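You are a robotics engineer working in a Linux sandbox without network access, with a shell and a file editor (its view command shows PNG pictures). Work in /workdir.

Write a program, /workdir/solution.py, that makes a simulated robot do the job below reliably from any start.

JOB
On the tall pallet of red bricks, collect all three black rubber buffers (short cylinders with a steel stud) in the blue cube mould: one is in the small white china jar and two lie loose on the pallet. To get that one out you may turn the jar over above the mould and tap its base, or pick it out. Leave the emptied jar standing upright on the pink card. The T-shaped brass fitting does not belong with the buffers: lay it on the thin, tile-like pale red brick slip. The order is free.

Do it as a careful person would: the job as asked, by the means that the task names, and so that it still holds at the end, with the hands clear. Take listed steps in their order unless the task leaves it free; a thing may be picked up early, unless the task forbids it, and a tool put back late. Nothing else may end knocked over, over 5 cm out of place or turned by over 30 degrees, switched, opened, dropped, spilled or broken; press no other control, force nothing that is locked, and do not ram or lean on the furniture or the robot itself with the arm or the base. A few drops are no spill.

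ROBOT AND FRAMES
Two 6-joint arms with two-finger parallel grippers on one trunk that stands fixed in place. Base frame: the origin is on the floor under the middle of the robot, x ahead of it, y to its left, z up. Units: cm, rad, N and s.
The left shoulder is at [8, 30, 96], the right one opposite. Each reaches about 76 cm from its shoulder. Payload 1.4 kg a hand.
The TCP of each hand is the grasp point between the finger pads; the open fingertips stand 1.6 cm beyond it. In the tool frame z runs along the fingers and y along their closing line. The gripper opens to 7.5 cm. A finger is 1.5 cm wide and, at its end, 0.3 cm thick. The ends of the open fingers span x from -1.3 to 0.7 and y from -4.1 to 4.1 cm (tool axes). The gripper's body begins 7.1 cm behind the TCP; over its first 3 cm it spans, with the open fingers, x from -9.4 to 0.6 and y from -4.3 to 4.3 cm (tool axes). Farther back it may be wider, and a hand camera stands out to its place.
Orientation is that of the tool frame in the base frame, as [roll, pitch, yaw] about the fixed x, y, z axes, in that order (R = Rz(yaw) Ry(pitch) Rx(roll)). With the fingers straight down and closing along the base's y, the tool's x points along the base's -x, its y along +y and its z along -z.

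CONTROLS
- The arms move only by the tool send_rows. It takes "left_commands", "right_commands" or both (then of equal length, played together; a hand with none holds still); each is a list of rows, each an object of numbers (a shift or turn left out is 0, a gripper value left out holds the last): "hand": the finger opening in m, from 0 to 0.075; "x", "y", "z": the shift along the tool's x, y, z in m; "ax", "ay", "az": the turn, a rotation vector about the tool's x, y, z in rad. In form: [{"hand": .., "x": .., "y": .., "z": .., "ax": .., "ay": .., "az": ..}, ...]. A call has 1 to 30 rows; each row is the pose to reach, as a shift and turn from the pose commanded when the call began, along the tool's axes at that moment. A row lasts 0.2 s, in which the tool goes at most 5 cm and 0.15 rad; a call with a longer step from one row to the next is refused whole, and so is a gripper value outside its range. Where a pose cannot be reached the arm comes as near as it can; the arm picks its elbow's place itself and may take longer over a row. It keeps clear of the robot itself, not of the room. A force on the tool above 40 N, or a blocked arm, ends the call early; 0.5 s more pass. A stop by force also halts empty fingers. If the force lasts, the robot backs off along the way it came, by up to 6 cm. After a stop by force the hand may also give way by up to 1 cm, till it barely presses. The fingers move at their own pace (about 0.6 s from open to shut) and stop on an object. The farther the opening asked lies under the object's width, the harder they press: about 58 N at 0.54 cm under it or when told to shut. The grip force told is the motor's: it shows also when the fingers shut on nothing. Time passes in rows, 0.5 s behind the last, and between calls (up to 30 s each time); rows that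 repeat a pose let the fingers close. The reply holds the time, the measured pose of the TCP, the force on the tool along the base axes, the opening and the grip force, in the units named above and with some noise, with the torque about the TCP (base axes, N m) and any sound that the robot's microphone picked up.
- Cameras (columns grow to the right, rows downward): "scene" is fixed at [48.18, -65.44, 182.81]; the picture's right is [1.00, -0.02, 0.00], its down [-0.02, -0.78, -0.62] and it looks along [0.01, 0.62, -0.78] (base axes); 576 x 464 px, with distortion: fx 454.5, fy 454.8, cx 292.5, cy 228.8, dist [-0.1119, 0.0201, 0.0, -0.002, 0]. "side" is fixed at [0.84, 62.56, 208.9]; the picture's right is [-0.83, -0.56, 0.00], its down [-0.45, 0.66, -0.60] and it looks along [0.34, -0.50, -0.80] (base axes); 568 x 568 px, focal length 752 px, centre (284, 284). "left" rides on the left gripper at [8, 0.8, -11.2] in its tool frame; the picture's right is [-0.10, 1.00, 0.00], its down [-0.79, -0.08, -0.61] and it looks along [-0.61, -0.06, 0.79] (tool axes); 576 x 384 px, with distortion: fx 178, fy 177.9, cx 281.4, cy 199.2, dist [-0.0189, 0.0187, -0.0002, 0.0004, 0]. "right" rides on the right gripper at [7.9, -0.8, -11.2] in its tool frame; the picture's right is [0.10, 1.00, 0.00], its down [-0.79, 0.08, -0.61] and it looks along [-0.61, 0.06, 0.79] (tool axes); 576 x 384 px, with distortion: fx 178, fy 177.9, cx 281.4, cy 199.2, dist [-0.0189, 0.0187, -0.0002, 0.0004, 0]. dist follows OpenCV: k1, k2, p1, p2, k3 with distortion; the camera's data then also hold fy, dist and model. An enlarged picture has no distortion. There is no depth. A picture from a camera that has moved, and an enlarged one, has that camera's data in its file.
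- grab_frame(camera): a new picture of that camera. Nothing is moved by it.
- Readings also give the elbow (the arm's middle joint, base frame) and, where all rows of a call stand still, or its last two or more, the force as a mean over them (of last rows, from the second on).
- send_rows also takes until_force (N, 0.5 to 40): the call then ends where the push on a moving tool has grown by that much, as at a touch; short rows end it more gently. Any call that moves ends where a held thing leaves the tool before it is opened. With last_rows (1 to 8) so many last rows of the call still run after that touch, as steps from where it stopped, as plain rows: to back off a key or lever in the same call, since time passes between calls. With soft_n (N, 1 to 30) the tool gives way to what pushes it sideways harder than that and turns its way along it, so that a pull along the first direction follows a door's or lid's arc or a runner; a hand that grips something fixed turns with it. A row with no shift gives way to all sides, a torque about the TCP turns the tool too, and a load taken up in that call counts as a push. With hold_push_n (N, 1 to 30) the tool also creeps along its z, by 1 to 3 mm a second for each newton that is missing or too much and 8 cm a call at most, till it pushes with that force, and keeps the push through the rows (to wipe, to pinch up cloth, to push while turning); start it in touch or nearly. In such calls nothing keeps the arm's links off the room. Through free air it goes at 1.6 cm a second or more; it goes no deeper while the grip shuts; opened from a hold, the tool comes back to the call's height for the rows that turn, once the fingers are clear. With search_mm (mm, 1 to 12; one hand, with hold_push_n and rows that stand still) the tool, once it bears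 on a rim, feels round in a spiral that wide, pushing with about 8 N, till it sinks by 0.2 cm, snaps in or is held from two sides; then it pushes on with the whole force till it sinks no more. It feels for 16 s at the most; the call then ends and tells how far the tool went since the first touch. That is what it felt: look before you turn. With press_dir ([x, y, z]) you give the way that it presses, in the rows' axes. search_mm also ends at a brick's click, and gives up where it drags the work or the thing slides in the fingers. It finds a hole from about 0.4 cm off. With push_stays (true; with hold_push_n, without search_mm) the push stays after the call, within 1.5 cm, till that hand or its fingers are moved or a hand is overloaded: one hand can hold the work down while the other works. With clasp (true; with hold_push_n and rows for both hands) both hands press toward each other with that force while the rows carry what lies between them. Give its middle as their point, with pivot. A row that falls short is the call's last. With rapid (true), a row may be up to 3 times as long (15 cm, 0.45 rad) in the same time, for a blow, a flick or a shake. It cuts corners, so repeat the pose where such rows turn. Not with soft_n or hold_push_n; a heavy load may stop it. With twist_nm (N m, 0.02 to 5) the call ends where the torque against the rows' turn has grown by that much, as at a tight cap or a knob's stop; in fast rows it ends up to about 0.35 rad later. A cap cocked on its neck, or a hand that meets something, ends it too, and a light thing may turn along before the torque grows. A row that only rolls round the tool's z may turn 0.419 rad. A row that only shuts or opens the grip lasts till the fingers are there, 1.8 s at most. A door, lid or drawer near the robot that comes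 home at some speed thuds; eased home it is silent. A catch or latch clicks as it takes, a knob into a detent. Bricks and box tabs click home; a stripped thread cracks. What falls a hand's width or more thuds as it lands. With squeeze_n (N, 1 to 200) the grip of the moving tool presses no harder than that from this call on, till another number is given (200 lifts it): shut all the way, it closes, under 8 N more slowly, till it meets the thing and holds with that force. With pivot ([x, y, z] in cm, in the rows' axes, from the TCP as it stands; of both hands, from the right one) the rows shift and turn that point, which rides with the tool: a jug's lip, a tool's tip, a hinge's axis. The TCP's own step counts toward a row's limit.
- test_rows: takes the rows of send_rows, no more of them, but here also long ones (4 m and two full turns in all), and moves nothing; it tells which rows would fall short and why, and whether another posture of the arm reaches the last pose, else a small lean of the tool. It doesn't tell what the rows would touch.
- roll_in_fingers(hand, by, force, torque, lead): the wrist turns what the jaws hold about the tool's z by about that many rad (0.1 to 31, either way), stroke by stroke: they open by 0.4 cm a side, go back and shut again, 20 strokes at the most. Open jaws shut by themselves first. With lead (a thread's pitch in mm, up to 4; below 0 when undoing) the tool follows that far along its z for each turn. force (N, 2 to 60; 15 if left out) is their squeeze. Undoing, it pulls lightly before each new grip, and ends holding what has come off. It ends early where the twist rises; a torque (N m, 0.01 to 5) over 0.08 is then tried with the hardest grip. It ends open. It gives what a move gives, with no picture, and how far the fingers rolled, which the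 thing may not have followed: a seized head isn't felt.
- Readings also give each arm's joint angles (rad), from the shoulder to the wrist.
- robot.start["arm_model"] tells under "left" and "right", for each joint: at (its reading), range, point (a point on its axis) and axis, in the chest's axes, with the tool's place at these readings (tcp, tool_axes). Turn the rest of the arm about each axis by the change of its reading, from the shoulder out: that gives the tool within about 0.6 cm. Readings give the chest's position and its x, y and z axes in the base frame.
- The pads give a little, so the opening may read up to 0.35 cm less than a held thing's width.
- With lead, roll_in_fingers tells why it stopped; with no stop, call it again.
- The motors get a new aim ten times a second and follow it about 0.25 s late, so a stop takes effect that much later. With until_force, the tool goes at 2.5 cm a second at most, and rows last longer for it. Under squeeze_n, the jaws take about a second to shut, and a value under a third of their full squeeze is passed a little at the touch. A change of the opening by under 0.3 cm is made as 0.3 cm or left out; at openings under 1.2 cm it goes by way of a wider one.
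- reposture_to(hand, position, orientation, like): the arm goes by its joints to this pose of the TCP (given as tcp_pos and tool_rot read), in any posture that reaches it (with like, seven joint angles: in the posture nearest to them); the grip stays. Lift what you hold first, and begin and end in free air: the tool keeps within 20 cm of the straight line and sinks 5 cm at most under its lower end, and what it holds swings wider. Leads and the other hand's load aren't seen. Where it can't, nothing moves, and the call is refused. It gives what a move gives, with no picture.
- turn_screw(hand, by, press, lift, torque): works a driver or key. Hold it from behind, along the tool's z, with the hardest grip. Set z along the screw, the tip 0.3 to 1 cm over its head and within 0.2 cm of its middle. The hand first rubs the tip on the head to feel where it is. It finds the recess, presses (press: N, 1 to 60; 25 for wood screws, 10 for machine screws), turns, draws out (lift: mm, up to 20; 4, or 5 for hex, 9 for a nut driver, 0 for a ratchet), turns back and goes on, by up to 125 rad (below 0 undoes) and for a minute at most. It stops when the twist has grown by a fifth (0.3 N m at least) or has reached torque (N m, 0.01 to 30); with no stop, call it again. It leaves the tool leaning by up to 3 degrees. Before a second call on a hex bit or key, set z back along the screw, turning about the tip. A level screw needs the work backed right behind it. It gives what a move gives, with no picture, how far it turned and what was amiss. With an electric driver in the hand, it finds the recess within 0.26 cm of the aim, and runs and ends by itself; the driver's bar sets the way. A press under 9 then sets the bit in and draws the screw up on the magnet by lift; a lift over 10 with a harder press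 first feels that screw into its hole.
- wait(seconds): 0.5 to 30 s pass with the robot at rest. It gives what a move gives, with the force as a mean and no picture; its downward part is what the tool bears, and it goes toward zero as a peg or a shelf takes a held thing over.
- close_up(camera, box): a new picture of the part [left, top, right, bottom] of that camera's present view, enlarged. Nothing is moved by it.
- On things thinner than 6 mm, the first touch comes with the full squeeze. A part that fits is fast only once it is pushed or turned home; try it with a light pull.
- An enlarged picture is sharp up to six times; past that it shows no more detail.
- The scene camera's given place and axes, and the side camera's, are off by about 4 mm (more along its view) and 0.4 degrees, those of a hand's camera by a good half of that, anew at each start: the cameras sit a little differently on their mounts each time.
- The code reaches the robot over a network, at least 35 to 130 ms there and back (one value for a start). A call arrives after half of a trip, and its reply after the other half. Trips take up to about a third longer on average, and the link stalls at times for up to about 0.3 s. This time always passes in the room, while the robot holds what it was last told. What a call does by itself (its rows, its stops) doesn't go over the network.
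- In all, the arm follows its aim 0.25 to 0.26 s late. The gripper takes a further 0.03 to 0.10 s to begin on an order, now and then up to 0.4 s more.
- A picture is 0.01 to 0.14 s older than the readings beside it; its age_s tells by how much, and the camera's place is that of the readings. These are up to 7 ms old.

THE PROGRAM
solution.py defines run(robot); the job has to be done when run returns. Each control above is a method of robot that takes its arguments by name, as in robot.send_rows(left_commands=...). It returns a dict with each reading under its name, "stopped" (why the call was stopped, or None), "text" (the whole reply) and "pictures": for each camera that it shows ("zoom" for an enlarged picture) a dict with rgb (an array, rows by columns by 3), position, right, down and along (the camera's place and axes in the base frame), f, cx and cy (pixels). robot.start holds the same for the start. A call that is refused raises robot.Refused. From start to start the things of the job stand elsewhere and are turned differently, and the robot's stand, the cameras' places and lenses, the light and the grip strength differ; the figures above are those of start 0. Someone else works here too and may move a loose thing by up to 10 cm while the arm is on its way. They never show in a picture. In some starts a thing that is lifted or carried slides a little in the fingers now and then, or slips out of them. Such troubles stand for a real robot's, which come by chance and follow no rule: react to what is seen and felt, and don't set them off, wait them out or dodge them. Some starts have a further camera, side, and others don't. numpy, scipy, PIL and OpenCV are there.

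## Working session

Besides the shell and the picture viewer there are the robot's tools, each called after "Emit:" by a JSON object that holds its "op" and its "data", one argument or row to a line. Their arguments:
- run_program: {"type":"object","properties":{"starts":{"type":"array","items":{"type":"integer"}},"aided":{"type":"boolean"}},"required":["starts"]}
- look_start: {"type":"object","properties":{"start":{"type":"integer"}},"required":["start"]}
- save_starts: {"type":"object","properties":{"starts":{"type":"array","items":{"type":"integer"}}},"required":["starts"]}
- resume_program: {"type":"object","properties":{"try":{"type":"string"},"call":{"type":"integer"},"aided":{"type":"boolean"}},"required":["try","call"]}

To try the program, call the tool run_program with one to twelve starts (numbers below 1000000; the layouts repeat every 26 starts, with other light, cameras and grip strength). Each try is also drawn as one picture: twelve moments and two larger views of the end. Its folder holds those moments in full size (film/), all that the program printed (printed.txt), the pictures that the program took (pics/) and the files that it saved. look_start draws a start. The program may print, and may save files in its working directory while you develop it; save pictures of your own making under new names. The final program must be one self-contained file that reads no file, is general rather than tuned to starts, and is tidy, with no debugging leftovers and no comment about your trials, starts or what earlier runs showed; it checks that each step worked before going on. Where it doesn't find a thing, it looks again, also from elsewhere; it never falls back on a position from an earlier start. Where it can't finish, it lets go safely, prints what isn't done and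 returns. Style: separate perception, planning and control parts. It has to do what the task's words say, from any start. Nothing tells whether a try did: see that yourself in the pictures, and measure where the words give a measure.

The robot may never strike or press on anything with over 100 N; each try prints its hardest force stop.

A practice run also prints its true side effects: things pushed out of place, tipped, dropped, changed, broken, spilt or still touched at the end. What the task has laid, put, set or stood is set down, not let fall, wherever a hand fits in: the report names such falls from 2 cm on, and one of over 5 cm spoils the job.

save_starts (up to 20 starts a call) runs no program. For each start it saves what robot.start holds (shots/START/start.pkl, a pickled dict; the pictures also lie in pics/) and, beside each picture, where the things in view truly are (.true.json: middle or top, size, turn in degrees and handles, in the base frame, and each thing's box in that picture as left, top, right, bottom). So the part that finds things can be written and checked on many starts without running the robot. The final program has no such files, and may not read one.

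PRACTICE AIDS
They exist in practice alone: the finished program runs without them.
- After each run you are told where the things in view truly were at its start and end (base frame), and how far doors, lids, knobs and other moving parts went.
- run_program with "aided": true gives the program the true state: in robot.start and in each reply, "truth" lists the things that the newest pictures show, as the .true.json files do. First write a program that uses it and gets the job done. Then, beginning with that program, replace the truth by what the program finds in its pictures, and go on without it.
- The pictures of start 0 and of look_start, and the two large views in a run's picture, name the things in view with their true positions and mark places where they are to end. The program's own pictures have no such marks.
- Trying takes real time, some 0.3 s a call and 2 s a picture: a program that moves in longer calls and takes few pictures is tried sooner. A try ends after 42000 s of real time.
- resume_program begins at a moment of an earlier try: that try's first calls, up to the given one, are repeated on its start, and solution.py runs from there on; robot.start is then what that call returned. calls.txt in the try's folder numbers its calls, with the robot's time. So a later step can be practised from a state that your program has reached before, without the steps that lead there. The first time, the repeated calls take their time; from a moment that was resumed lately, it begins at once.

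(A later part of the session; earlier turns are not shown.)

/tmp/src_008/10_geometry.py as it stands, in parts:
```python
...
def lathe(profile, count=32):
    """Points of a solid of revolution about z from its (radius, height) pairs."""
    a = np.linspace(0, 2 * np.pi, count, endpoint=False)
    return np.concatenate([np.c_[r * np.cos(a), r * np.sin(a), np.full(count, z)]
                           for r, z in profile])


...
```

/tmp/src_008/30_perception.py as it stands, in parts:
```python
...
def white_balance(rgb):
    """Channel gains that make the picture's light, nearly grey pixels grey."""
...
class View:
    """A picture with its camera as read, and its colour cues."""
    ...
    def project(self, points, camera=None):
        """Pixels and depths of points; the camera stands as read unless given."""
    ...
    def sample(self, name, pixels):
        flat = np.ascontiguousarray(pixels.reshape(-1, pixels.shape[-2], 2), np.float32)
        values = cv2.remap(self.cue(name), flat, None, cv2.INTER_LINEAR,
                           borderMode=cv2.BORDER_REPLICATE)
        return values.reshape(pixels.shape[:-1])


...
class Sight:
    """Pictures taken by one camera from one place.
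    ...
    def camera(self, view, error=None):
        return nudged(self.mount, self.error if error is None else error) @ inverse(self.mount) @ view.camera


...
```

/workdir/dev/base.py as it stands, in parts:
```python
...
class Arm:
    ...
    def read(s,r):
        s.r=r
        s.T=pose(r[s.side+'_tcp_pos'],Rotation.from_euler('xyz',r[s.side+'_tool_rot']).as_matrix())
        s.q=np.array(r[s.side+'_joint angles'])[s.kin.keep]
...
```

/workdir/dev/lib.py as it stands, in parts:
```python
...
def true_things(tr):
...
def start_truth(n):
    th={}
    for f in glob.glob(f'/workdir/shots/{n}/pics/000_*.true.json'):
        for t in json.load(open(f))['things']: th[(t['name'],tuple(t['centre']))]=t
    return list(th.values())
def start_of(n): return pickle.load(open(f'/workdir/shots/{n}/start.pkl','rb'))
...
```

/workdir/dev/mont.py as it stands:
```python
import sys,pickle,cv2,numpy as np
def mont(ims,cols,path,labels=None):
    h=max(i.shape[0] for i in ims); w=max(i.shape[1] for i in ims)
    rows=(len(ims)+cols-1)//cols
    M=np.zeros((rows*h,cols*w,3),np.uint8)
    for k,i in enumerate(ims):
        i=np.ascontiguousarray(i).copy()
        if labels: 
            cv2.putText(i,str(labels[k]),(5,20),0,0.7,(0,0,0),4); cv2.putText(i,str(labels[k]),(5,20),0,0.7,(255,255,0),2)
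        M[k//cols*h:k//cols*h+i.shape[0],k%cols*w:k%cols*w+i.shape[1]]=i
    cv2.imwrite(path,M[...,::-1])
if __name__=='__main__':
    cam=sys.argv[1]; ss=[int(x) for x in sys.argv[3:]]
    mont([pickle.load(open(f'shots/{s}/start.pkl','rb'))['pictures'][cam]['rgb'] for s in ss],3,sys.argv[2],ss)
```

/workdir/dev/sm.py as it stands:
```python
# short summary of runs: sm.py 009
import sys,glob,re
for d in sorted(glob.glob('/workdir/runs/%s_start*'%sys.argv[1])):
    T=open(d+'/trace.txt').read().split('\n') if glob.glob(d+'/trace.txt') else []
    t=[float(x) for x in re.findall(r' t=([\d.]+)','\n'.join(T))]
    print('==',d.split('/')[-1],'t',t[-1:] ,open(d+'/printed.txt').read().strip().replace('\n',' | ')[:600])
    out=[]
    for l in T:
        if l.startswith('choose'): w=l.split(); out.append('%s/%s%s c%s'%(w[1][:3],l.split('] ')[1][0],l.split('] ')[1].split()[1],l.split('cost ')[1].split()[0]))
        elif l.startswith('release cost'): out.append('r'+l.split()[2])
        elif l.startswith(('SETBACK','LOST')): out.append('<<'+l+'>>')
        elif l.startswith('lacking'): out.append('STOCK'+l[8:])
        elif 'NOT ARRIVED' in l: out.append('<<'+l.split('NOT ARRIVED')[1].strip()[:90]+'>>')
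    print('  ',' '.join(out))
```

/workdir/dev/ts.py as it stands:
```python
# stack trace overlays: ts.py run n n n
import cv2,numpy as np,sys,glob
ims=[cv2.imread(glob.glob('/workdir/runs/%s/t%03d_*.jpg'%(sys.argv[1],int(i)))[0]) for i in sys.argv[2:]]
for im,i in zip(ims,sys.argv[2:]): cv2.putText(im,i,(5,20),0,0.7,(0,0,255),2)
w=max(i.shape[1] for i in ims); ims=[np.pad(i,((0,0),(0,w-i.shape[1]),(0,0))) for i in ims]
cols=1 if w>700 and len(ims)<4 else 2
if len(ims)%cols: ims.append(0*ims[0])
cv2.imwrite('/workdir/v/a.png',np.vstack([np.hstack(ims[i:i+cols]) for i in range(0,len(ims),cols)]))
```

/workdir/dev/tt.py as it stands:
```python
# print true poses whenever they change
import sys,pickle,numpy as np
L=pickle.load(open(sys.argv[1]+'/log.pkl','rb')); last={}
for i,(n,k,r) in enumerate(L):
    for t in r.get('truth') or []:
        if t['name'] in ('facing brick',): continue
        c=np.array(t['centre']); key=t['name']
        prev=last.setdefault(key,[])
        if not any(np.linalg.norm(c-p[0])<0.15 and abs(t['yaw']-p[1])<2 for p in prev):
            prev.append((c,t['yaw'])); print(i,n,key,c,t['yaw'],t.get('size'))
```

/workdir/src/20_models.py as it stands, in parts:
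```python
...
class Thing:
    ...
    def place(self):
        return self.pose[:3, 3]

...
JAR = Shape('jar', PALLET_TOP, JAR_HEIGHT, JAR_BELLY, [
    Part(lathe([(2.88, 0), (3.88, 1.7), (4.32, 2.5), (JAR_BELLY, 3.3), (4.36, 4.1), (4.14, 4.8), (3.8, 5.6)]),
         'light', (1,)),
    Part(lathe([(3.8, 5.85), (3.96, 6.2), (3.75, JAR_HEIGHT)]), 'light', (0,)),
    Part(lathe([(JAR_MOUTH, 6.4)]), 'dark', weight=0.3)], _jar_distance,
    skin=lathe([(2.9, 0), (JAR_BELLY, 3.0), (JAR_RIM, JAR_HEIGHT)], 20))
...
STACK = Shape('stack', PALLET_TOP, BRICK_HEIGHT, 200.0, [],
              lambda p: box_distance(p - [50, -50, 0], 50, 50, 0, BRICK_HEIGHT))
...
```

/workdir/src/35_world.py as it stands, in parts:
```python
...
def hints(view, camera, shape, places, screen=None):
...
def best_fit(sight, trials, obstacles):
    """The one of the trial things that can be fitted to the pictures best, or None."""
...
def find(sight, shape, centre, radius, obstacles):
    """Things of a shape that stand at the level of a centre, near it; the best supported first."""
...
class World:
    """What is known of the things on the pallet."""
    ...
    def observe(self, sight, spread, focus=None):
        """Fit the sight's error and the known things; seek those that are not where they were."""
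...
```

```bash
cd /workdir && python dev/sm.py 009
```

```text
== 009_start1 t [277.6] pick: something is in the way | transfer: the tee is not in its place | Done.
   STOCK[] buf/r0 c8.8 r4.8 r4.2 r4.1 jar/r1 c0.9 r0.1 r0.1 buf/l0 c5.8 r4.1 r3.6 buf/l0 c6.6 r4.3 r4.2 tee/l3 c12.0 <<SETBACK pick something is in the way>> <<SETBACK transfer the tee is not in its place>> tee/l3 c13.3 r8.5 r4.7 r4.8 STOCK[]
== 009_start18 t [211.5] Not done: jar not found, tee not found, buffer not found
   STOCK['jar', 'buffer'] buf/l0 c3.6 r2.7 r2.6 buf/l0 c5.7 r4.7 r4.6 tee/l2 c4.3 r3.0 r2.5 STOCK['jar', 'tee', 'buffer']
== 009_start20 t [290.1] pick: it slipped out of the fingers | transfer: the tee is not in its place | Not done: tee not found
   STOCK[] buf/r0 c4.7 r2.9 r2.8 jar/r1 c0.7 r0.0 r0.0 buf/l0 c4.1 r3.7 r3.5 buf/r0 c4.7 r3.3 r3.3 tee/l1 c7.4 <<stopped in row 12 (left hand): the held thing left the tool; the commanded pose is now the>> <<LOST tee [ 42.35  15.68 104.58] 0.12>> <<SETBACK pick it slipped out of the fingers>> <<SETBACK transfer the tee is not in its place>> STOCK['tee']
== 009_start21 t [274.2] Done.
   STOCK[] buf/l1 c7.0 r1.7 r1.7 jar/r1 c0.9 r0.1 r0.0 buf/l1 c6.5 r3.0 r2.9 buf/l0 c2.8 r1.5 r1.5 tee/l0 c3.3 r1.3 r0.5 r0.4 STOCK[]
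== 009_start24 t [380.0] place: there is no room to set it down | place: there is no room to set it down | place: there is no room to set it down | transfer: the jar is not in its place | place: there is no room to set it down | place: there is no room to set it down | place: there is no room to set it down | put_back: the arm was stopped on its way | transfer: the jar is not in its place | place: there is no room to set it down | place: there is no room to set it down | place: there is no room to set it down | transfer: the jar is not in its place | place: there is no room to set it down | place: there is no room to 
   STOCK[] buf/r1 c16.4 r4.6 r4.3 jar/r0 c2.4 r1132.9 <<SETBACK place there is no room to set it down>> r1132.9 <<SETBACK place there is no room to set it down>> r1132.9 <<SETBACK place there is no room to set it down>> <<SETBACK transfer the jar is not in its place>> jar/r0 c2.5 r1073.3 <<SETBACK place there is no room to set it down>> r1073.3 <<SETBACK place there is no room to set it down>> r1073.3 <<SETBACK place there is no room to set it down>> <<right hand out of reach, approached as far as the arm can: row 1 (row 1: the arm can't tak>> <<right hand out of reach, approached as far as the arm can: row 1 (row 1: the arm is stretc>> <<SETBACK put_back the arm was stopped on its way>> <<SETBACK transfer the jar is not in its place>> buf/l0 c8.5 r6.3 r6.3 buf/r0 c6.3 r6.0 r6.2 tee/l3 c5.2 r4.9 r4.6 jar/r0 c2.4 r1076.1 <<SETBACK place there is no room to set it down>> r1076.1 <<SETBACK place there is no room to set it down>> r1076.1 <<SETBACK place there is no room to set it down>> <<SETBACK transfer the jar is not in its place>> jar/r0 c2.6 r1076.0 <<SETBACK place there is no room to set it down>> r1076.0 <<SETBACK place there is no room to set it down>>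 r1076.0 <<SETBACK place there is no room to set it down>> <<SETBACK transfer the jar is not in its place>> STOCK[] tee/l1 c2778.2 <<SETBACK transfer no hand gets at it>> tee/l1 c2778.2 <<SETBACK transfer no hand gets at it>> tee/l1 c2778.2 <<SETBACK transfer no hand gets at it>> tee/l1 c2778.2 <<SETBACK transfer no hand gets at it>> STOCK[]
== 009_start9 t [255.5] Done.
   STOCK[] buf/r0 c7.3 r4.3 r3.4 jar/r1 c1.1 r0.1 r0.0 buf/l0 c4.1 r2.8 r2.8 buf/l0 c6.5 r3.7 r4.1 tee/l0 c4.7 r2.5 r1.5 STOCK[]
```

```bash
cd /workdir && cut -c1-250 runs/009_start20/trace.txt | sed -n '/choose tee/,$p' | grep -v "miss \[" | head -40; python dev/tt.py runs/009_start20 | grep "tee\|mould"
```

```text
choose tee [42.99 14.91 94.5 ] left 1 cost 7.4 [-1.46 50.49  1.7 ]
   send 102 t=232.9 rows 16 r aim-read [-0.1  -0.1  -0.24 -0.04  0.41  0.01] F [1.6, 2.5, 4.1] w 2.42 0.0   
   send 103 t=237.0 rows 14 l aim-read [ 0.05 -0.12 -0.45  0.12  0.12 -0.63] F [0.1, -0.4, 2.5] w 6.98 0.0   
#30 look l tcp [ 42.9  15.9 104.2] err [-0.8  1.  -1.  -0.5  3.8  1.1] sli:0.2/0.73 thi:0.2/0.87 mou:0.8/1.00 car:0.1/0.60 *tee:1.0/0.97 jar:0.1/0.83 [42.96 14.89 94.5 ]
refined 6.1 [-8.34 50.19  0.94]
   send 106 t=240.9 rows 12 l aim-read [-0.07 -0.01 -0.47  0.3   0.37 -0.01] F [-0.4, -0.2, 2.0] w 6.98 0.0   
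#31 look l tcp [42.4 15.6 99.5] err [-1.   1.  -0.7  0.2  3.9  1.1] mou:0.7/1.00 *tee:1.0/0.96 jar:0.2/0.59 [42.99 14.88 94.5 ]
   send 109 t=242.9 rows 5 l aim-read [-0.32 -0.01 -1.26  0.89  1.63  0.06] F [-0.7, 1.4, 2.8] w 6.98 0.1   
#32 look l tcp [42.8 15.7 97.2] err [-1.1  1.2 -0.7 -0.   3.3  1. ] mou:0.5/0.97 *tee:1.0/0.96 jar:0.2/0.93 [42.99 15.05 94.5 ]
at grip, off [0.25 0.1  0.85]
   send 112 t=244.2 rows 2 l aim-read [-0.27 -0.1  -0.79  1.02  1.34 -0.  ] F [-4.2, 2.6, -0.5] w 6.94 0.1   
corrected, off [ 0.14  0.07 -0.03]
   send 113 t=245.8 rows 2 l aim-read [-0.17  0.02 -0.78  0.9   1.12  0.02] F [-1.8, 1.4, 1.4] w 4.6 41.4   
gripped 4.6
   send 114 t=249.3 rows 12 l aim-read [-0.05 -0.01  0.52 -0.32 -0.54 -0.05] F [1.0, -0.2, 0.4] w 0.94 0.0 NOT ARRIVED stopped in row 12 (left hand): the held thing left the tool; the commanded pose is now the measured one stopped in row 12 (left han
LOST tee [ 42.35  15.68 104.58] 0.12
SETBACK pick it slipped out of the fingers
   send 116 t=252.5 rows 5 l aim-read [-0.09  0.06  0.74 -0.44 -0.77  0.02] F [-0.4, -0.6, -2.5] w 0.12 0.0   
SETBACK transfer the tee is not in its place
   send 117 t=255.5 rows 12 l aim-read [-0.38 -0.04  0.35  0.04 -0.33  0.65] F [0.8, -1.0, -2.5] w 0.12 0.1   
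#33 overview None None sli:1.0/0.99 thi:1.0/0.79 mou:0.7/0.76 jar:0.6/0.33 buf:0.2/1.00 buf:0.4/0.97 tee:0.4/0.77 
   send 119 t=258.6 rows 8 l aim-read [ 0.16 -0.13 -0.07  0.18  0.26 -0.1 ] F [-5.7, 2.8, -8.3] w 7.49 0.0   
#34 look l tcp [ 38.9  16.2 116.4] err [-1.3  0.7 -0.1  0.6  3.2  0.8] sli:0.8/0.96 thi:0.6/0.77 mou:1.0/0.97 car:0.7/0.97 jar:1.0/0.79 buf:0.3/0.83 tee:1.0/0.31 
#35 survey l tcp [ 38.9  16.2 116.4] err [-1.3  0.7 -0.1  0.6  3.2  0.8] sli:0.8/0.96 thi:0.6/0.77 mou:1.0/0.97 car:0.7/0.97 jar:1.0/0.79 buf:0.3/0.83 
   send 121 t=263.0 rows 8 l aim-read [-0.08  0.11 -0.03 -0.18 -0.45  0.44] F [3.2, -1.4, 6.3] w 7.49 0.1   
   send 122 t=265.4 rows 9 r aim-read [-0.07  0.04 -0.4  -0.39  0.49  0.48] F [2.2, -1.3, 0.8] w 7.49 0.0   
#36 look r tcp [ 38.  -14.1 116.9] err [-0.6 -0.2 -0.7 -1.6  4.6 -2.7] sli:0.8/0.98 thi:0.8/0.71 mou:1.0/0.94 car:0.1/0.50 buf:0.1/1.00 jar:0.2/0.85 
#37 survey r tcp [ 38.  -14.1 116.9] err [-0.6 -0.2 -0.7 -1.6  4.6 -2.7] sli:0.8/0.98 thi:0.8/0.71 mou:1.0/0.94 car:0.1/0.50 buf:0.1/1.00 jar:0.2/0.85 
   send 124 t=268.4 rows 9 r aim-read [-0.12 -0.2  -0.2   0.04  0.2  -0.48] F [2.4, 0.6, 3.8] w 7.49 0.0   
#38 overview None None sli:1.0/1.00 thi:1.0/0.81 mou:0.8/0.89 car:0.5/0.93 jar:1.0/0.68 buf:0.5/0.88 
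   send 126 t=271.1 rows 4 l aim-read [-0.04 -0.14 -0.21 -0.12  0.34 -0.31] F [-5.2, 2.3, -9.2] w 7.49 0.1   
#39 look l tcp [ 40.7  32.4 119.7] err [-0.7  0.5 -0.4  0.3  2.6  0.9] sli:1.0/0.96 thi:0.4/0.83 mou:0.2/1.00 
#40 survey l tcp [ 40.7  32.4 119.7] err [-0.7  0.5 -0.4  0.3  2.6  0.9] sli:1.0/0.96 thi:0.4/0.83 mou:0.2/1.00 
   send 128 t=273.5 rows 4 l aim-read [-0.06  0.1  -0.05  0.11 -0.68  0.17] F [2.5, -1.1, 4.7] w 7.49 0.1   
   send 129 t=274.9 rows 4 r aim-read [ 0.09  0.15 -0.26 -0.03  1.07  0.16] F [-4.2, -0.7, -7.6] w 7.49 0.0   
#41 look r tcp [ 39.7 -29.6 119.8] err [-1.   0.  -0.8 -1.5  4.1 -3. ] sli:0.8/0.98 thi:0.9/0.64 mou:0.2/1.00 jar:0.4/0.91 
#42 survey r tcp [ 39.7 -29.6 119.8] err [-1.   0.  -0.8 -1.5  4.1 -3. ] sli:0.8/0.98 thi:0.9/0.64 mou:0.2/1.00 jar:0.4/0.91 
   send 131 t=276.7 rows 4 r aim-read [-0.08 -0.11 -0.12 -0.05 -0.28 -0.1 ] F [1.8, 1.9, 4.1] w 7.49 0.0   
   send 132 t=279.7 rows 12 l aim-read [-0.14  0.01 -0.03  0.17  0.21 -0.42] F [-2.0, 2.0, -5.2] w 7.49 0.2   
#43 look l tcp [ 29.8   6.4 119.9] err [-1.5  0.4 -0.4  0.8  3.3  1.1] sli:0.9/0.98 thi:0.8/0.85 mou:0.8/0.93 car:0.7/1.00 buf:0.2/0.23 jar:1.0/0.76 buf:0.2/1.00 
0 start empty cube mould [41.6  4.9 99.9] 91.0 [11.6, 11.6, 10.8]
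0 start brass tee [42.9 14.8 95.5] 41.0 [4.7, 3.4, 2.1]
138 send_rows empty cube mould [41.7  4.4 99.9] 92.0 [11.6, 11.6, 10.8]
142 send_rows empty cube mould [41.8  4.  99.9] 92.0 [11.6, 11.6, 10.8]
144 send_rows brass tee [42.7 15.2 96.2] 44.0 [4.7, 3.4, 2.1]
```

```bash
cd /workdir && python dev/ts.py 009_start20 32 33 34 36
```

```text
(no output)
```

View /workdir/v/a.png

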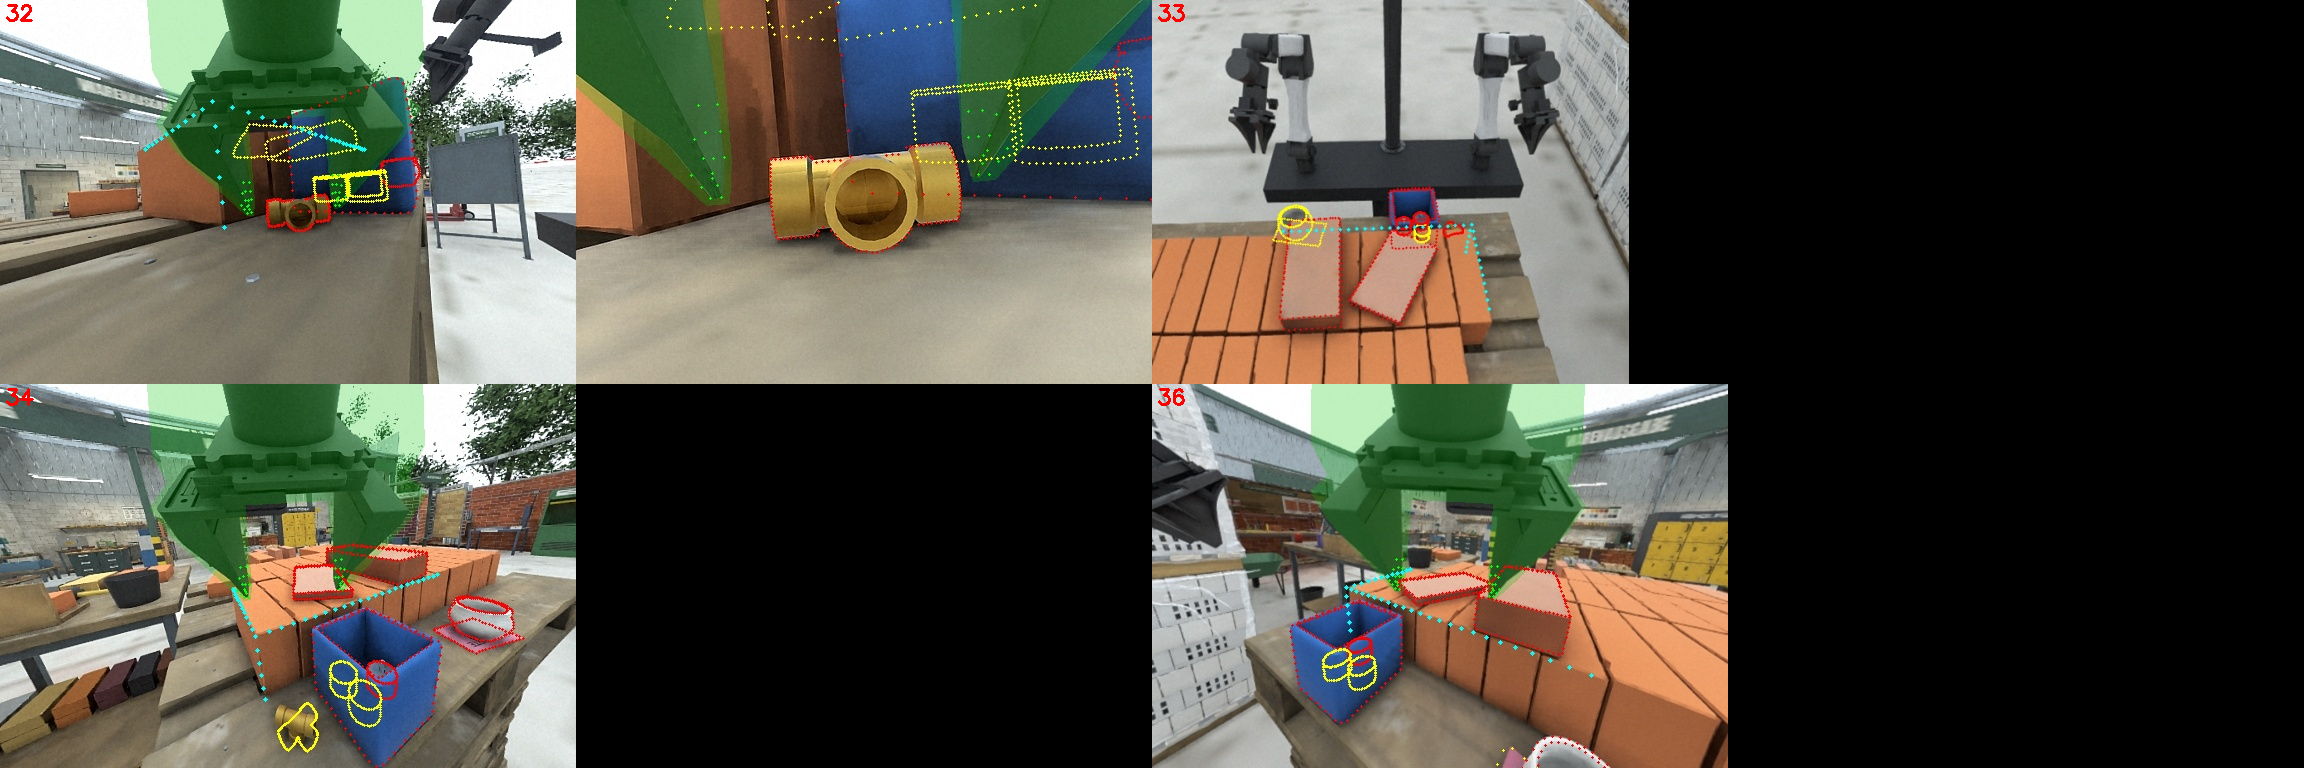

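```bash
cd /workdir && grep "^#\|choose\|lacking" runs/009_start18/trace.txt | cut -c1-200; python dev/ts.py 009_start18 1 5 8 14 36 38
```

```text
#1 overview None None mou:1.0/0.66 sli:1.0/0.81 thi:1.0/0.74 car:0.6/1.00 
#2 look l tcp [ 39.2  17.  115.5] err [-0.4  0.3 -0.5  1.   4.6  0.7] mou:1.0/0.94 sli:0.4/0.89 thi:0.4/0.61 car:1.0/0.48 
#3 survey l tcp [ 39.2  17.  115.5] err [-0.4  0.3 -0.5  1.   4.6  0.7] mou:1.0/0.94 sli:0.4/0.89 thi:0.4/0.61 car:1.0/0.48 tee:1.0/0.96 buf:1.0/0.88 
#4 look r tcp [ 38.6 -17.2 116.3] err [-1.1 -0.9  0.3 -1.6  3.4  1.6] mou:1.0/0.92 sli:0.8/0.70 thi:0.8/0.70 car:0.5/0.89 tee:0.3/0.97 buf:0.2/1.00 
#5 survey r tcp [ 38.6 -17.2 116.3] err [-1.1 -0.9  0.3 -1.6  3.4  1.6] mou:1.0/0.92 sli:0.8/0.70 thi:0.8/0.70 car:0.5/0.89 tee:0.3/0.97 buf:0.2/1.00 buf:1.0/0.91 
#6 overview None None mou:0.7/0.68 sli:1.0/0.96 thi:0.9/0.72 tee:1.0/0.97 buf:1.0/0.97 buf:1.0/0.96 
#7 look l tcp [ 40.2  31.5 119.7] err [-0.4 -0.1 -0.6  1.1  3.7  0.9] mou:0.3/0.99 sli:1.0/0.96 thi:0.5/0.64 tee:0.1/0.00 buf:1.0/0.90 
#8 survey l tcp [ 40.2  31.5 119.7] err [-0.4 -0.1 -0.6  1.1  3.7  0.9] mou:0.3/0.99 sli:1.0/0.96 thi:0.5/0.64 tee:0.1/0.00 buf:1.0/0.90 
#9 look r tcp [ 41.  -31.6 119.7] err [-0.2 -0.7 -0.1 -1.6  3.4  1.1] mou:0.3/0.96 sli:1.0/0.69 thi:0.9/0.61 car:1.0/1.00 
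#10 survey r tcp [ 41.  -31.6 119.7] err [-0.2 -0.7 -0.1 -1.6  3.4  1.1] mou:0.3/0.96 sli:1.0/0.69 thi:0.9/0.61 car:1.0/1.00 
#11 look l tcp [ 30.9   5.9 119.7] err [ 0.2  0.8 -0.9  0.9  4.6  0.4] mou:1.0/0.95 sli:0.8/0.93 thi:0.8/0.85 car:0.9/0.66 tee:0.6/0.96 buf:0.9/0.89 
#12 survey l tcp [ 30.9   5.9 119.7] err [ 0.2  0.8 -0.9  0.9  4.6  0.4] mou:1.0/0.95 sli:0.8/0.93 thi:0.8/0.85 car:0.9/0.66 tee:0.6/0.96 buf:0.9/0.89 
#13 look r tcp [ 29.6  -6.4 119.6] err [-0.9 -1.1 -0.3 -1.8  3.2  1.3] mou:1.0/0.73 sli:1.0/0.70 thi:0.2/0.56 tee:0.5/0.92 buf:0.9/0.93 buf:1.0/0.95 
#14 survey r tcp [ 29.6  -6.4 119.6] err [-0.9 -1.1 -0.3 -1.8  3.2  1.3] mou:1.0/0.73 sli:1.0/0.70 thi:0.2/0.56 tee:0.5/0.92 buf:0.9/0.93 buf:1.0/0.95 
lacking ['jar', 'buffer']
choose buffer [38.88 18.8  94.5 ] left 0 cost 3.6 [-29.18  32.17   0.06]
#15 look l tcp [ 38.2  18.6 107.9] err [ 0.2  0.7 -0.8  0.5  4.4 -0. ] mou:0.9/0.91 sli:0.5/0.80 thi:0.5/0.37 car:0.7/0.45 tee:1.0/0.98 buf:1.0/0.93 *buf:1.0/1.00 [38.94 18.59 94.5 ]
#16 look l tcp [ 38.5  18.9 102.5] err [ 0.1  0.6 -0.9  0.3  3.9 -0.5] mou:0.7/1.00 sli:0.0/0.50 thi:0.2/0.07 car:0.7/0.27 tee:0.9/0.97 buf:0.9/0.98 *buf:1.0/0.96 [38.92 18.67 94.5 ]
#17 look l tcp [38.4 18.9 99.6] err [ 0.1  0.8 -0.9  0.4  3.7 -0.4] mou:0.6/1.00 thi:0.2/0.07 car:0.7/0.27 tee:1.0/0.95 buf:0.5/0.98 *buf:0.9/0.95 [38.9  18.67 94.5 ]
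#18 look l tcp [ 40.4   3.3 113.1] err [ 0.2  1.1 -1.   0.7  4.9  0.2] *mou:0.8/0.92 sli:0.5/0.96 thi:1.0/0.73 car:1.0/0.64 tee:0.8/0.94 buf:1.0/0.87 [45.05  0.22 94.5 ]
#19 look l tcp [ 45.6   0.1 102.7] err [ 0.1  1.1 -1.2  0.9  4.6  0.2] *mou:0.7/0.98 sli:0.1/0.40 thi:0.2/0.94 car:0.9/0.44 tee:0.6/0.99 buf:0.9/0.69 [45.15  0.26 94.5 ]
#20 look l tcp [ 41.1   3.1 112.9] err [ 0.2  1.2 -1.1  0.7  5.   0.3] mou:0.9/0.94 sli:0.7/0.97 thi:0.9/0.60 car:1.0/0.62 tee:0.5/0.97 buf:1.0/0.88 *buf:0.4/0.87 [48.34 -1.65 95.3 ]
choose buffer [59.85 21.06 94.5 ] left 0 cost 5.7 [ 4.32 47.2   2.02]
#21 look l tcp [ 59.3  20.4 108.2] err [ 0.4  0.5 -1.3  0.8  4.3  1.4] sli:0.4/1.00 thi:0.3/0.43 *buf:1.0/0.96 [59.85 21.11 94.5 ]
#22 look l tcp [ 59.3  21.1 101.8] err [ 0.4  0.4 -1.4  0.8  4.4  0.9] sli:0.2/1.00 thi:0.1/0.92 *buf:1.0/0.96 [59.84 21.11 94.5 ]
#23 look l tcp [59.2 21.3 99.2] err [ 0.4  0.6 -1.4  1.   4.7  1. ] *buf:0.9/0.94 [59.82 21.05 94.5 ]
#24 look l tcp [ 45.8   1.8 112.4] err [ 0.4  1.  -1.6  0.7  4.6  0.5] *mou:0.5/0.86 sli:0.5/0.93 thi:1.0/0.58 car:0.9/0.58 tee:0.1/0.89 buf:1.0/0.93 [45.02  0.15 94.5 ]
#25 look l tcp [ 44.2  -0.8 103.3] err [-0.   1.1 -1.1  0.5  4.7  0.4] *mou:0.8/0.99 sli:0.2/0.57 thi:0.5/0.36 car:1.0/0.53 tee:0.8/0.98 [45.09  0.11 94.5 ]
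#26 look l tcp [ 46.    0.6 111.8] err [ 0.4  0.9 -1.6  0.6  4.5  0.1] mou:0.6/0.90 sli:0.7/0.98 thi:1.0/0.64 car:1.0/0.59 tee:0.1/1.00 buf:1.0/0.86 *buf:0.1/0.88 [42.84 -2.58 95.3 ]
choose tee [41.15  9.33 94.5 ] left 2 cost 4.3 [ 8.63 48.66  0.23]
#27 look l tcp [ 41.2   9.2 106.5] err [ 0.3  0.1 -0.6  1.1  4.2  0.1] mou:0.9/0.90 sli:0.3/0.79 thi:0.2/0.65 *tee:1.0/0.99 [41.15  9.35 94.5 ]
#28 look l tcp [41.6 10.4 99. ] err [ 0.2  0.2 -0.7  1.1  4.  -0.1] mou:0.4/1.00 *tee:1.0/0.84 [41.16  9.32 94.5 ]
#29 look l tcp [41.7 10.1 96.5] err [ 0.3  0.5 -0.7  0.   3.9  0.3] mou:0.1/1.00 *tee:1.0/0.98 [41.09  9.29 94.5 ]
#30 look l tcp [ 60.9  -6.  113.3] err [ 0.9  0.6 -1.8  1.5  4.6 -0.5] *sli:0.7/0.88 thi:0.1/0.83 [ 66.41  -8.96 105.7 ]
#31 look l tcp [ 61.9  -7.1 111.7] err [ 1.1  0.9 -1.8  1.9  5.   0.3] *sli:0.4/1.00 [ 66.29  -9.04 105.7 ]
#32 look l tcp [ 59.4  -7.2 115.4] err [ 1.   0.9 -1.9  2.1  3.9  1.3] sli:0.8/0.82 *tee:1.0/0.93 [ 64.08  -8.81 107.5 ]
#33 overview None None mou:0.7/0.88 sli:0.8/0.97 thi:1.0/0.74 car:0.5/1.00 tee:1.0/0.58 
#34 look l tcp [ 38.9  16.1 116.9] err [ 0.8  0.5 -0.7  0.8  4.7  0.4] mou:1.0/0.92 sli:0.6/0.86 thi:0.5/0.52 car:1.0/0.52 buf:0.1/1.00 tee:0.3/0.78 
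#35 survey l tcp [ 38.9  16.1 116.9] err [ 0.8  0.5 -0.7  0.8  4.7  0.4] mou:1.0/0.92 sli:0.6/0.86 thi:0.5/0.52 car:1.0/0.52 buf:0.1/1.00 tee:0.3/0.78 
#36 look r tcp [ 40.2 -15.8 115.8] err [-0.2 -1.2 -0.4 -1.3  3.2  1.4] mou:1.0/0.62 sli:0.6/0.68 thi:0.9/0.69 car:0.3/1.00 tee:1.0/0.49 
#37 survey r tcp [ 40.2 -15.8 115.8] err [-0.2 -1.2 -0.4 -1.3  3.2  1.4] mou:1.0/0.62 sli:0.6/0.68 thi:0.9/0.69 car:0.3/1.00 tee:1.0/0.49 
#38 overview None None mou:0.7/0.64 sli:1.0/0.95 thi:0.9/0.71 buf:0.5/0.76 tee:1.0/0.56 
#39 look l tcp [ 39.8  31.7 120. ] err [ 0.4  0.2 -0.6  0.9  4.1  0.1] mou:0.3/0.98 sli:1.0/0.93 thi:0.5/0.83 tee:1.0/0.73 
#40 survey l tcp [ 39.8  31.7 120. ] err [ 0.4  0.2 -0.6  0.9  4.1  0.1] mou:0.3/0.98 sli:1.0/0.93 thi:0.5/0.83 tee:1.0/0.73 
#41 look r tcp [ 40.5 -31.4 119.7] err [ 0.1 -0.7 -0.5 -1.   3.1  1.5] mou:0.3/0.67 sli:0.8/0.65 thi:0.9/0.59 car:1.0/1.00 tee:1.0/0.25 
#42 survey r tcp [ 40.5 -31.4 119.7] err [ 0.1 -0.7 -0.5 -1.   3.1  1.5] mou:0.3/0.67 sli:0.8/0.65 thi:0.9/0.59 car:1.0/1.00 tee:1.0/0.76 
#43 look l tcp [ 30.3   6.5 119.8] err [ 0.2  0.7 -0.8  1.2  4.7  0.6] mou:1.0/0.95 sli:0.8/0.88 thi:0.9/0.83 car:1.0/0.65 buf:0.4/0.62 tee:1.0/0.00 
#44 survey l tcp [ 30.3   6.5 119.8] err [ 0.2  0.7 -0.8  1.2  4.7  0.6] mou:1.0/0.95 sli:0.8/0.88 thi:0.9/0.83 car:1.0/0.65 buf:0.4/0.62 
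#45 look r tcp [ 29.7  -6.9 120.2] err [-1.  -1.1 -0.1 -1.5  2.8  1.2] mou:1.0/0.71 sli:1.0/0.73 thi:0.2/0.55 buf:0.1/1.00 
#46 survey r tcp [ 29.7  -6.9 120.2] err [-1.  -1.1 -0.1 -1.5  2.8  1.2] mou:1.0/0.71 sli:1.0/0.73 thi:0.2/0.55 buf:0.1/1.00 
lacking ['jar', 'tee', 'buffer']
```

View /workdir/v/a.png

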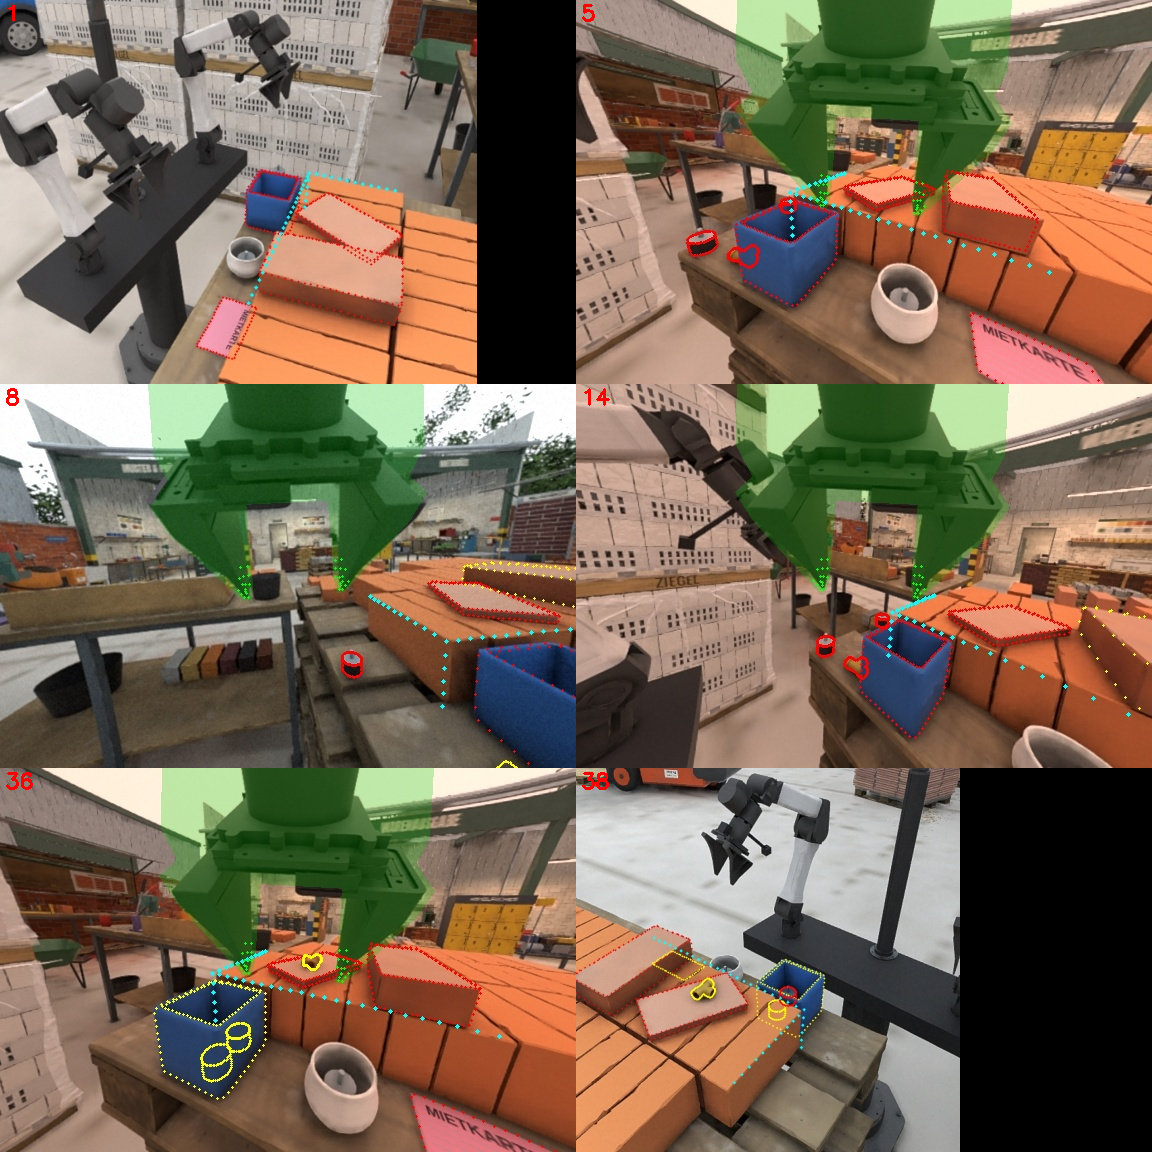

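```bash
cd /workdir && cat >> dev/lib.py <<'E'
SHAPES={s.name:s for s in globals().copy().values() if isinstance(s,Shape)}
def states(d):
    """n -> (world, sight, spread, focus, camera name, truth) before each observe"""
    L=pickle.load(open('/workdir/runs/'+d+'/log.pkl','rb')); st=L[0][2]; out={}; pics=[]; truth=None; last=st
    G={s:white_balance(p['rgb']) for s,p in st['pictures'].items()}
    for n,k,r in L:
        if 'left_tcp_pos' in r: last=r
        if n=='grab_frame': cam=k['camera']; pics=[r['pictures'][cam]]; truth=r.get('truth')
        elif n=='close_up': pics.append(r['pictures']['zoom'])
        elif n=='state':
            def make(r=r,pics=pics,cam=cam,truth=truth,last=last):
                W=World(); focus=None
                for name,T,sp,f in r['things']:
                    W.things.append(Thing(SHAPES[name],T,spread=sp))
                    if f: focus=W.things[-1]
                if r['stack'] is not None: W.stack=Thing(STACK,r['stack'])
                views=[View(p,G[cam]) for p in pics]
                for v,s in zip(views,r['screens']):
                    s=cv2.imdecode(s,0).astype(np.float32); s[s>=250]=np.inf; v.screen=s
                s=Sight(views,r['mount'],r['error']); s.cam=cam; s.truth=truth; s.last=last
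                return W,s,r['spread'],focus
            out[r['n']]=make
    return out
E
cat > /tmp/t.py <<'E'
exec(open('/workdir/dev/lib.py').read())
S=states('009_start18'); st=start_of(18)
print({k:white_balance(p['rgb']) for k,p in st['pictures'].items()})
for n in (1,4,9,11):
    W,s,sp,f=S[n](); W.observe(s,sp); v=s.views[0]; cam=s.camera(v)
    J=[t for t in true_things(start_truth(18)) if t.shape is JAR][0]
    def ring(cue,radius,height,nearer=0):
        px,d=v.project(J.place+lathe([(radius,height)],10),cam); return v.sample(cue,px[None])[0]
    px,d=v.project(J.place+lathe([(3.65,6.3)],10),cam); i=np.clip(px,0,v.size-1).astype(int)
    print(n,s.cam,'r',v.redness[i[:,1],i[:,0]],'y',v.yellowness[i[:,1],i[:,0]])
    print('  grey',ring('grey',3.65,6.3).mean(),ring('grey',3,4.5).mean(),'rim',ring('light',3.65,6.3).mean(),'out',ring('light',5.6,5).mean(),'in',ring('light',1.9,4).mean(),'hint',hints(v,cam,JAR,J.place[None]))
    t=best_fit(s,[Thing(JAR,J.pose)],W.solids); print('  fit',t and (t.place,t.seen,t.support),[ (x.place,x.support) for x in find(s,JAR,np.array([45,0,94.5]),44,W.solids)])
E
python /tmp/t.py
```

```text
{'scene': array([0.96, 1.  , 1.04]), 'right': array([1., 1., 1.]), 'left': array([0.98, 0.99, 1.03]), 'side': array([1., 1., 1.])}
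1 scene r [ 0.02 -0.02 -0.    0.   -0.    0.    0.01 -0.    0.03  0.05] y [ 0.01 -0.   -0.01  0.    0.    0.    0.02 -0.01  0.01  0.02]
  grey 0.997711 0.9739113 rim 5.109212 out 4.997244 in 5.01473 hint [0.04]
  fit (array([ 46.85, -18.95,  94.5 ]), np.float64(1.0), np.float64(0.7982673267326725)) []
4 right r [0.17 0.18 0.19 0.21 0.18 0.17 0.14 0.23 0.17 0.17] y [0.11 0.1  0.1  0.14 0.09 0.11 0.09 0.15 0.11 0.11]
  grey 0.0 0.0 rim 4.9236155 out 4.5261793 in 4.6509123 hint [0.]
  fit (array([ 46.82, -20.09,  94.5 ]), np.float64(1.0), np.float64(0.6398514851485142)) []
9 right r [0.17 0.17 0.19 0.17 0.18 0.18 0.18 0.16 0.2  0.18] y [0.11 0.11 0.11 0.09 0.1  0.11 0.11 0.09 0.12 0.11]
  grey 0.0 0.0 rim 4.8585367 out 4.364813 in 4.5929823 hint [0.]
  fit (array([ 47.02, -19.7 ,  94.5 ]), np.float64(0.8746867167919796), np.float64(0.7779369627507163)) []
11 left r [-0.03 -0.   -0.01 -0.02 -0.02  0.01  0.24  0.09 -0.01  0.03] y [-0.01 -0.02 -0.01 -0.04 -0.04 -0.04 -0.13 -0.05 -0.01 -0.  ]
  grey 0.8802885 1.0 rim 4.978969 out 4.660245 in 5.013393 hint [0.09]
  fit (array([ 47.4 , -19.94,  94.5 ]), np.float64(0.9403341288782815), np.float64(0.7043147208121826)) []
```

```bash
cd /workdir && cat > /tmp/t.py <<'E'
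exec(open('/workdir/dev/lib.py').read())
def wb2(rgb):
    pixels = cv2.blur(rgb, (5, 5)).reshape(-1, 3).astype(float)[::3]
    pixels = pixels[(pixels.max(1) < 248) & (pixels.min(1) > 25)]
    tints = -np.diff(np.log(pixels), axis=1)
    weights = pixels.min(1) ** 2
    tint = np.zeros(2)
    for width in (0.15, 0.12, 0.09, 0.06, 0.05,0.05):
        tint = np.average(tints, 0, weights * np.exp(-((tints - tint) ** 2).sum(1) / (2 * width ** 2)) + 1e-9)
    return tint
for n in range(40):
    st=start_of(n); o=[]
    for cam,p in st['pictures'].items():
        g=white_balance(p['rgb']); old=np.log([g[1]/g[0],g[2]/g[1]]); new=wb2(p['rgb']); ref=None
        v=View(p,np.ones(3))
        if cam in ('left','right'):
            c=np.log(p['rgb'][330:380,255:315].reshape(-1,3).mean(0)); ref=-np.diff(c)
        else:
            J=[t for t in true_things(start_truth(n)) if t.shape is JAR]
            if J:
                px,d=v.project(J[0].place+lathe([(3.65,6.3)],20)); i=np.clip(px,0,v.size-1).astype(int); c=np.log(p['rgb'][i[:,1],i[:,0]]+1.); ref=np.median(-np.diff(c,axis=1),0)
        o.append('%s o%s n%s r%s'%(cam[:2],(old*100).round().astype(int),(new*100).round().astype(int),None if ref is None else (ref*100).round().astype(int)))
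    print(n,' | '.join(sorted(o)))
E
python /tmp/t.py
```

```text
0 le o[-1  1] n[-1  1] r[-4 -4] | ri o[7 4] n[7 4] r[ 5 -1] | sc o[-6 -3] n[-7 -4] r[-6 -4] | si o[-3  0] n[-3 -1] r[-2 -2]
1 le o[2 4] n[2 4] r[-1  0] | ri o[-1  2] n[-1  2] r[-4 -3] | sc o[5 5] n[5 5] r[6 6] | si o[4 9] n[4 8] r[3 8]
2 le o[1 3] n[1 3] r[-1 -1] | ri o[1 4] n[1 3] r[-1 -1] | sc o[2 3] n[2 2] r[3 2] | si o[ 1 -2] n[ 1 -2] r[ 0 -1]
3 le o[2 3] n[2 3] r[ 0 -2] | ri o[2 2] n[2 2] r[ 0 -3] | sc o[4 4] n[3 4] r[3 2] | si o[3 4] n[3 3] r[4 1]
4 le o[-1  1] n[-1  1] r[-4 -4] | ri o[3 0] n[3 0] r[ 0 -5] | sc o[1 1] n[1 1] r[-2 -2] | si o[-2  0] n[-2  0] r[-3 -1]
5 le o[4 6] n[4 6] r[2 1] | ri o[3 4] n[3 4] r[ 1 -1] | sc o[4 4] n[4 4] r[3 3] | si o[0 3] n[-1  3] r[-3  1]
6 le o[0 0] n[0 0] r[-3 -5] | ri o[4 1] n[4 1] r[ 2 -4] | sc o[ 0 -4] n[ 0 -4] r[-1 -6] | si o[3 1] n[3 1] r[ 1 -1]
7 le o[3 4] n[3 4] r[ 1 -1] | ri o[-2  2] n[-2  2] r[-4 -3] | sc o[-1  0] n[-2  0] r[-3 -1] | si o[0 4] n[0 2] r[-1  0]
8 le o[5 6] n[4 6] r[3 2] | ri o[0 4] n[0 4] r[-3  0] | sc o[1 4] n[1 4] r[ 4 -2] | si o[4 6] n[4 6] r[6 6]
9 le o[-2  0] n[-2  0] r[-5 -5] | ri o[-1  1] n[-1  1] r[-4 -4] | sc o[2 3] n[2 3] r[5 7] | si o[2 0] n[1 0] r[ 0 -1]
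10 le o[3 0] n[3 0] r[ 1 -6] | ri o[1 1] n[1 0] r[-1 -5] | sc o[4 0] n[3 0] r[ 3 -1] | si o[-1 -3] n[-1 -3] r[-1 -4]
11 le o[2 1] n[2 1] r[ 0 -4] | ri o[3 1] n[3 1] r[ 0 -5] | sc o[2 1] n[2 0] r[ 0 -1] | si o[3 1] n[2 0] r[1 0]
12 le o[2 1] n[2 1] r[-1 -4] | ri o[8 4] n[8 4] r[ 6 -1] | sc o[4 2] n[4 1] r[5 0] | si o[3 0] n[ 3 -1] r[ 3 -2]
13 le o[5 4] n[5 4] r[4 0] | ri o[5 4] n[5 4] r[4 0] | sc o[5 4] n[5 4] r[4 3] | si o[4 3] n[4 2] r[3 2]
14 le o[1 2] n[1 2] r[-2 -3] | ri o[2 1] n[2 1] r[-1 -5] | sc o[3 0] n[2 0] r[1 0] | si o[2 2] n[2 2] r[1 1]
15 le o[1 3] n[1 3] r[-2 -2] | ri o[1 1] n[1 1] r[-2 -4] | sc o[0 0] n[ 0 -1] r[ 3 -2] | si o[2 1] n[1 0] r[ 1 -1]
16 le o[1 5] n[1 5] r[-2  2] | ri o[7 9] n[7 8] r[6 5] | sc o[4 7] n[4 7] r[7 8] | si o[5 5] n[5 5] r[5 5]
17 le o[1 1] n[1 1] r[-1 -4] | ri o[5 3] n[5 3] r[ 3 -2] | sc o[2 2] n[2 2] r[7 7] | si o[3 2] n[2 1] r[5 3]
18 le o[1 3] n[1 3] r[-2 -2] | ri o[0 0] n[20 13] r[21 10] | sc o[4 4] n[4 4] r[5 4] | si o[-1  0] n[-1  0] r[-1  0]
19 le o[-2  0] n[-2  0] r[-5 -4] | ri o[3 4] n[3 4] r[0 0] | sc o[0 2] n[-1  1] r[0 3] | si o[0 2] n[-1  1] r[-1  0]
20 le o[-2  2] n[-2  2] r[-5 -3] | ri o[-1  1] n[-1  1] r[-3 -3] | sc o[-1  2] n[-1  1] r[-2  1] | si o[-1  1] n[-1  0] r[-2 -1]
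21 le o[-1  1] n[-1  0] r[-3 -5] | ri o[1 4] n[1 4] r[-1 -1] | sc o[-7 -2] n[-7 -2] r[-7 -3] | si o[2 5] n[2 4] r[1 4]
22 le o[5 3] n[5 2] r[ 3 -2] | ri o[5 4] n[5 4] r[4 1] | sc o[4 3] n[3 2] r[3 1] | si o[1 1] n[1 1] r[0 0]
23 le o[0 2] n[0 2] r[-2 -3] | ri o[6 3] n[6 3] r[ 4 -2] | sc o[2 2] n[1 2] r[0 1] | si o[-1  1] n[-2 -1] r[2 4]
24 le o[4 2] n[4 2] r[ 2 -3] | ri o[-1 -2] n[-1 -2] r[-4 -8] | sc o[2 2] n[1 1] r[0 0] | si o[2 0] n[2 0] r[ 4 -1]
25 le o[-3  0] n[-3  0] r[-7 -6] | ri o[-1  3] n[-1  2] r[-4 -2] | sc o[1 2] n[0 2] r[-1  1] | si o[13  7] n[17 10] r[14  9]
26 le o[4 1] n[4 0] r[ 1 -5] | ri o[-1 -1] n[-1 -1] r[-4 -7] | sc o[3 1] n[3 1] r[1 0] | si o[1 1] n[1 1] r[2 0]
27 le o[-1  2] n[-1  2] r[-4 -3] | ri o[2 4] n[2 4] r[-1 -1] | sc o[2 4] n[2 4] r[3 3] | si o[2 3] n[2 3] r[2 2]
28 le o[2 0] n[2 0] r[-1 -6] | ri o[4 5] n[4 4] r[2 0] | sc o[ 0 -2] n[-1 -3] r[ 0 -4] | si o[ 1 -1] n[ 0 -1] r[ 1 -2]
29 le o[0 3] n[0 3] r[-2 -1] | ri o[2 4] n[2 4] r[-1 -1] | sc o[4 4] n[4 4] r[4 4] | si o[6 5] n[6 5] r[4 2]
30 le o[1 5] n[1 5] r[-2  0] | ri o[2 5] n[2 5] r[0 0] | sc o[6 8] n[6 7] r[3 6] | si o[2 5] n[2 4] r[0 1]
31 le o[ 2 -1] n[2 0] r[-1 -6] | ri o[-1 -6] n[-1 -6] r[ -4 -12] | sc o[ 3 -1] n[ 3 -1] r[ 3 -2] | si o[ 1 -1] n[ 1 -1] r[ 0 -2]
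32 le o[2 2] n[2 2] r[ 0 -3] | ri o[3 5] n[3 5] r[1 0] | sc o[2 3] n[2 3] r[1 3] | si o[-1  2] n[-1  2] r[-1  1]
33 le o[2 2] n[2 2] r[ 0 -3] | ri o[6 5] n[6 5] r[5 1] | sc o[0 1] n[-1  1] r[1 0] | si o[3 4] n[3 3] r[2 2]
34 le o[7 4] n[7 4] r[5 0] | ri o[1 0] n[1 0] r[-2 -5] | sc o[-1  0] n[-1  0] r[-1 -1] | si o[1 0] n[ 1 -1] r[ 1 -2]
35 le o[3 2] n[3 1] r[ 1 -3] | ri o[0 1] n[0 1] r[-3 -5] | sc o[4 2] n[4 2] r[2 0] | si o[2 2] n[2 2] r[1 0]
36 le o[3 4] n[3 4] r[ 1 -1] | ri o[2 4] n[2 4] r[ 0 -1] | sc o[-1  2] n[-2  2] r[-3  1] | si o[-1  5] n[-1  5] r[-1  4]
37 le o[1 3] n[1 3] r[-2 -2] | ri o[1 2] n[1 2] r[-2 -3] | sc o[2 3] n[2 3] r[-2 -1] | si o[0 0] n[0 0] r[ 0 -1]
38 le o[1 3] n[1 3] r[-2 -2] | ri o[3 4] n[3 4] r[ 1 -1] | sc o[1 1] n[1 1] r[ 5 -2] | si o[4 3] n[4 3] r[6 1]
39 le o[-5 -2] n[-5 -2] r[-9 -7] | ri o[4 4] n[4 4] r[ 3 -1] | sc o[2 2] n[2 1] r[ 1 -2] | si o[6 3] n[6 3] r[ 6 -1]
```

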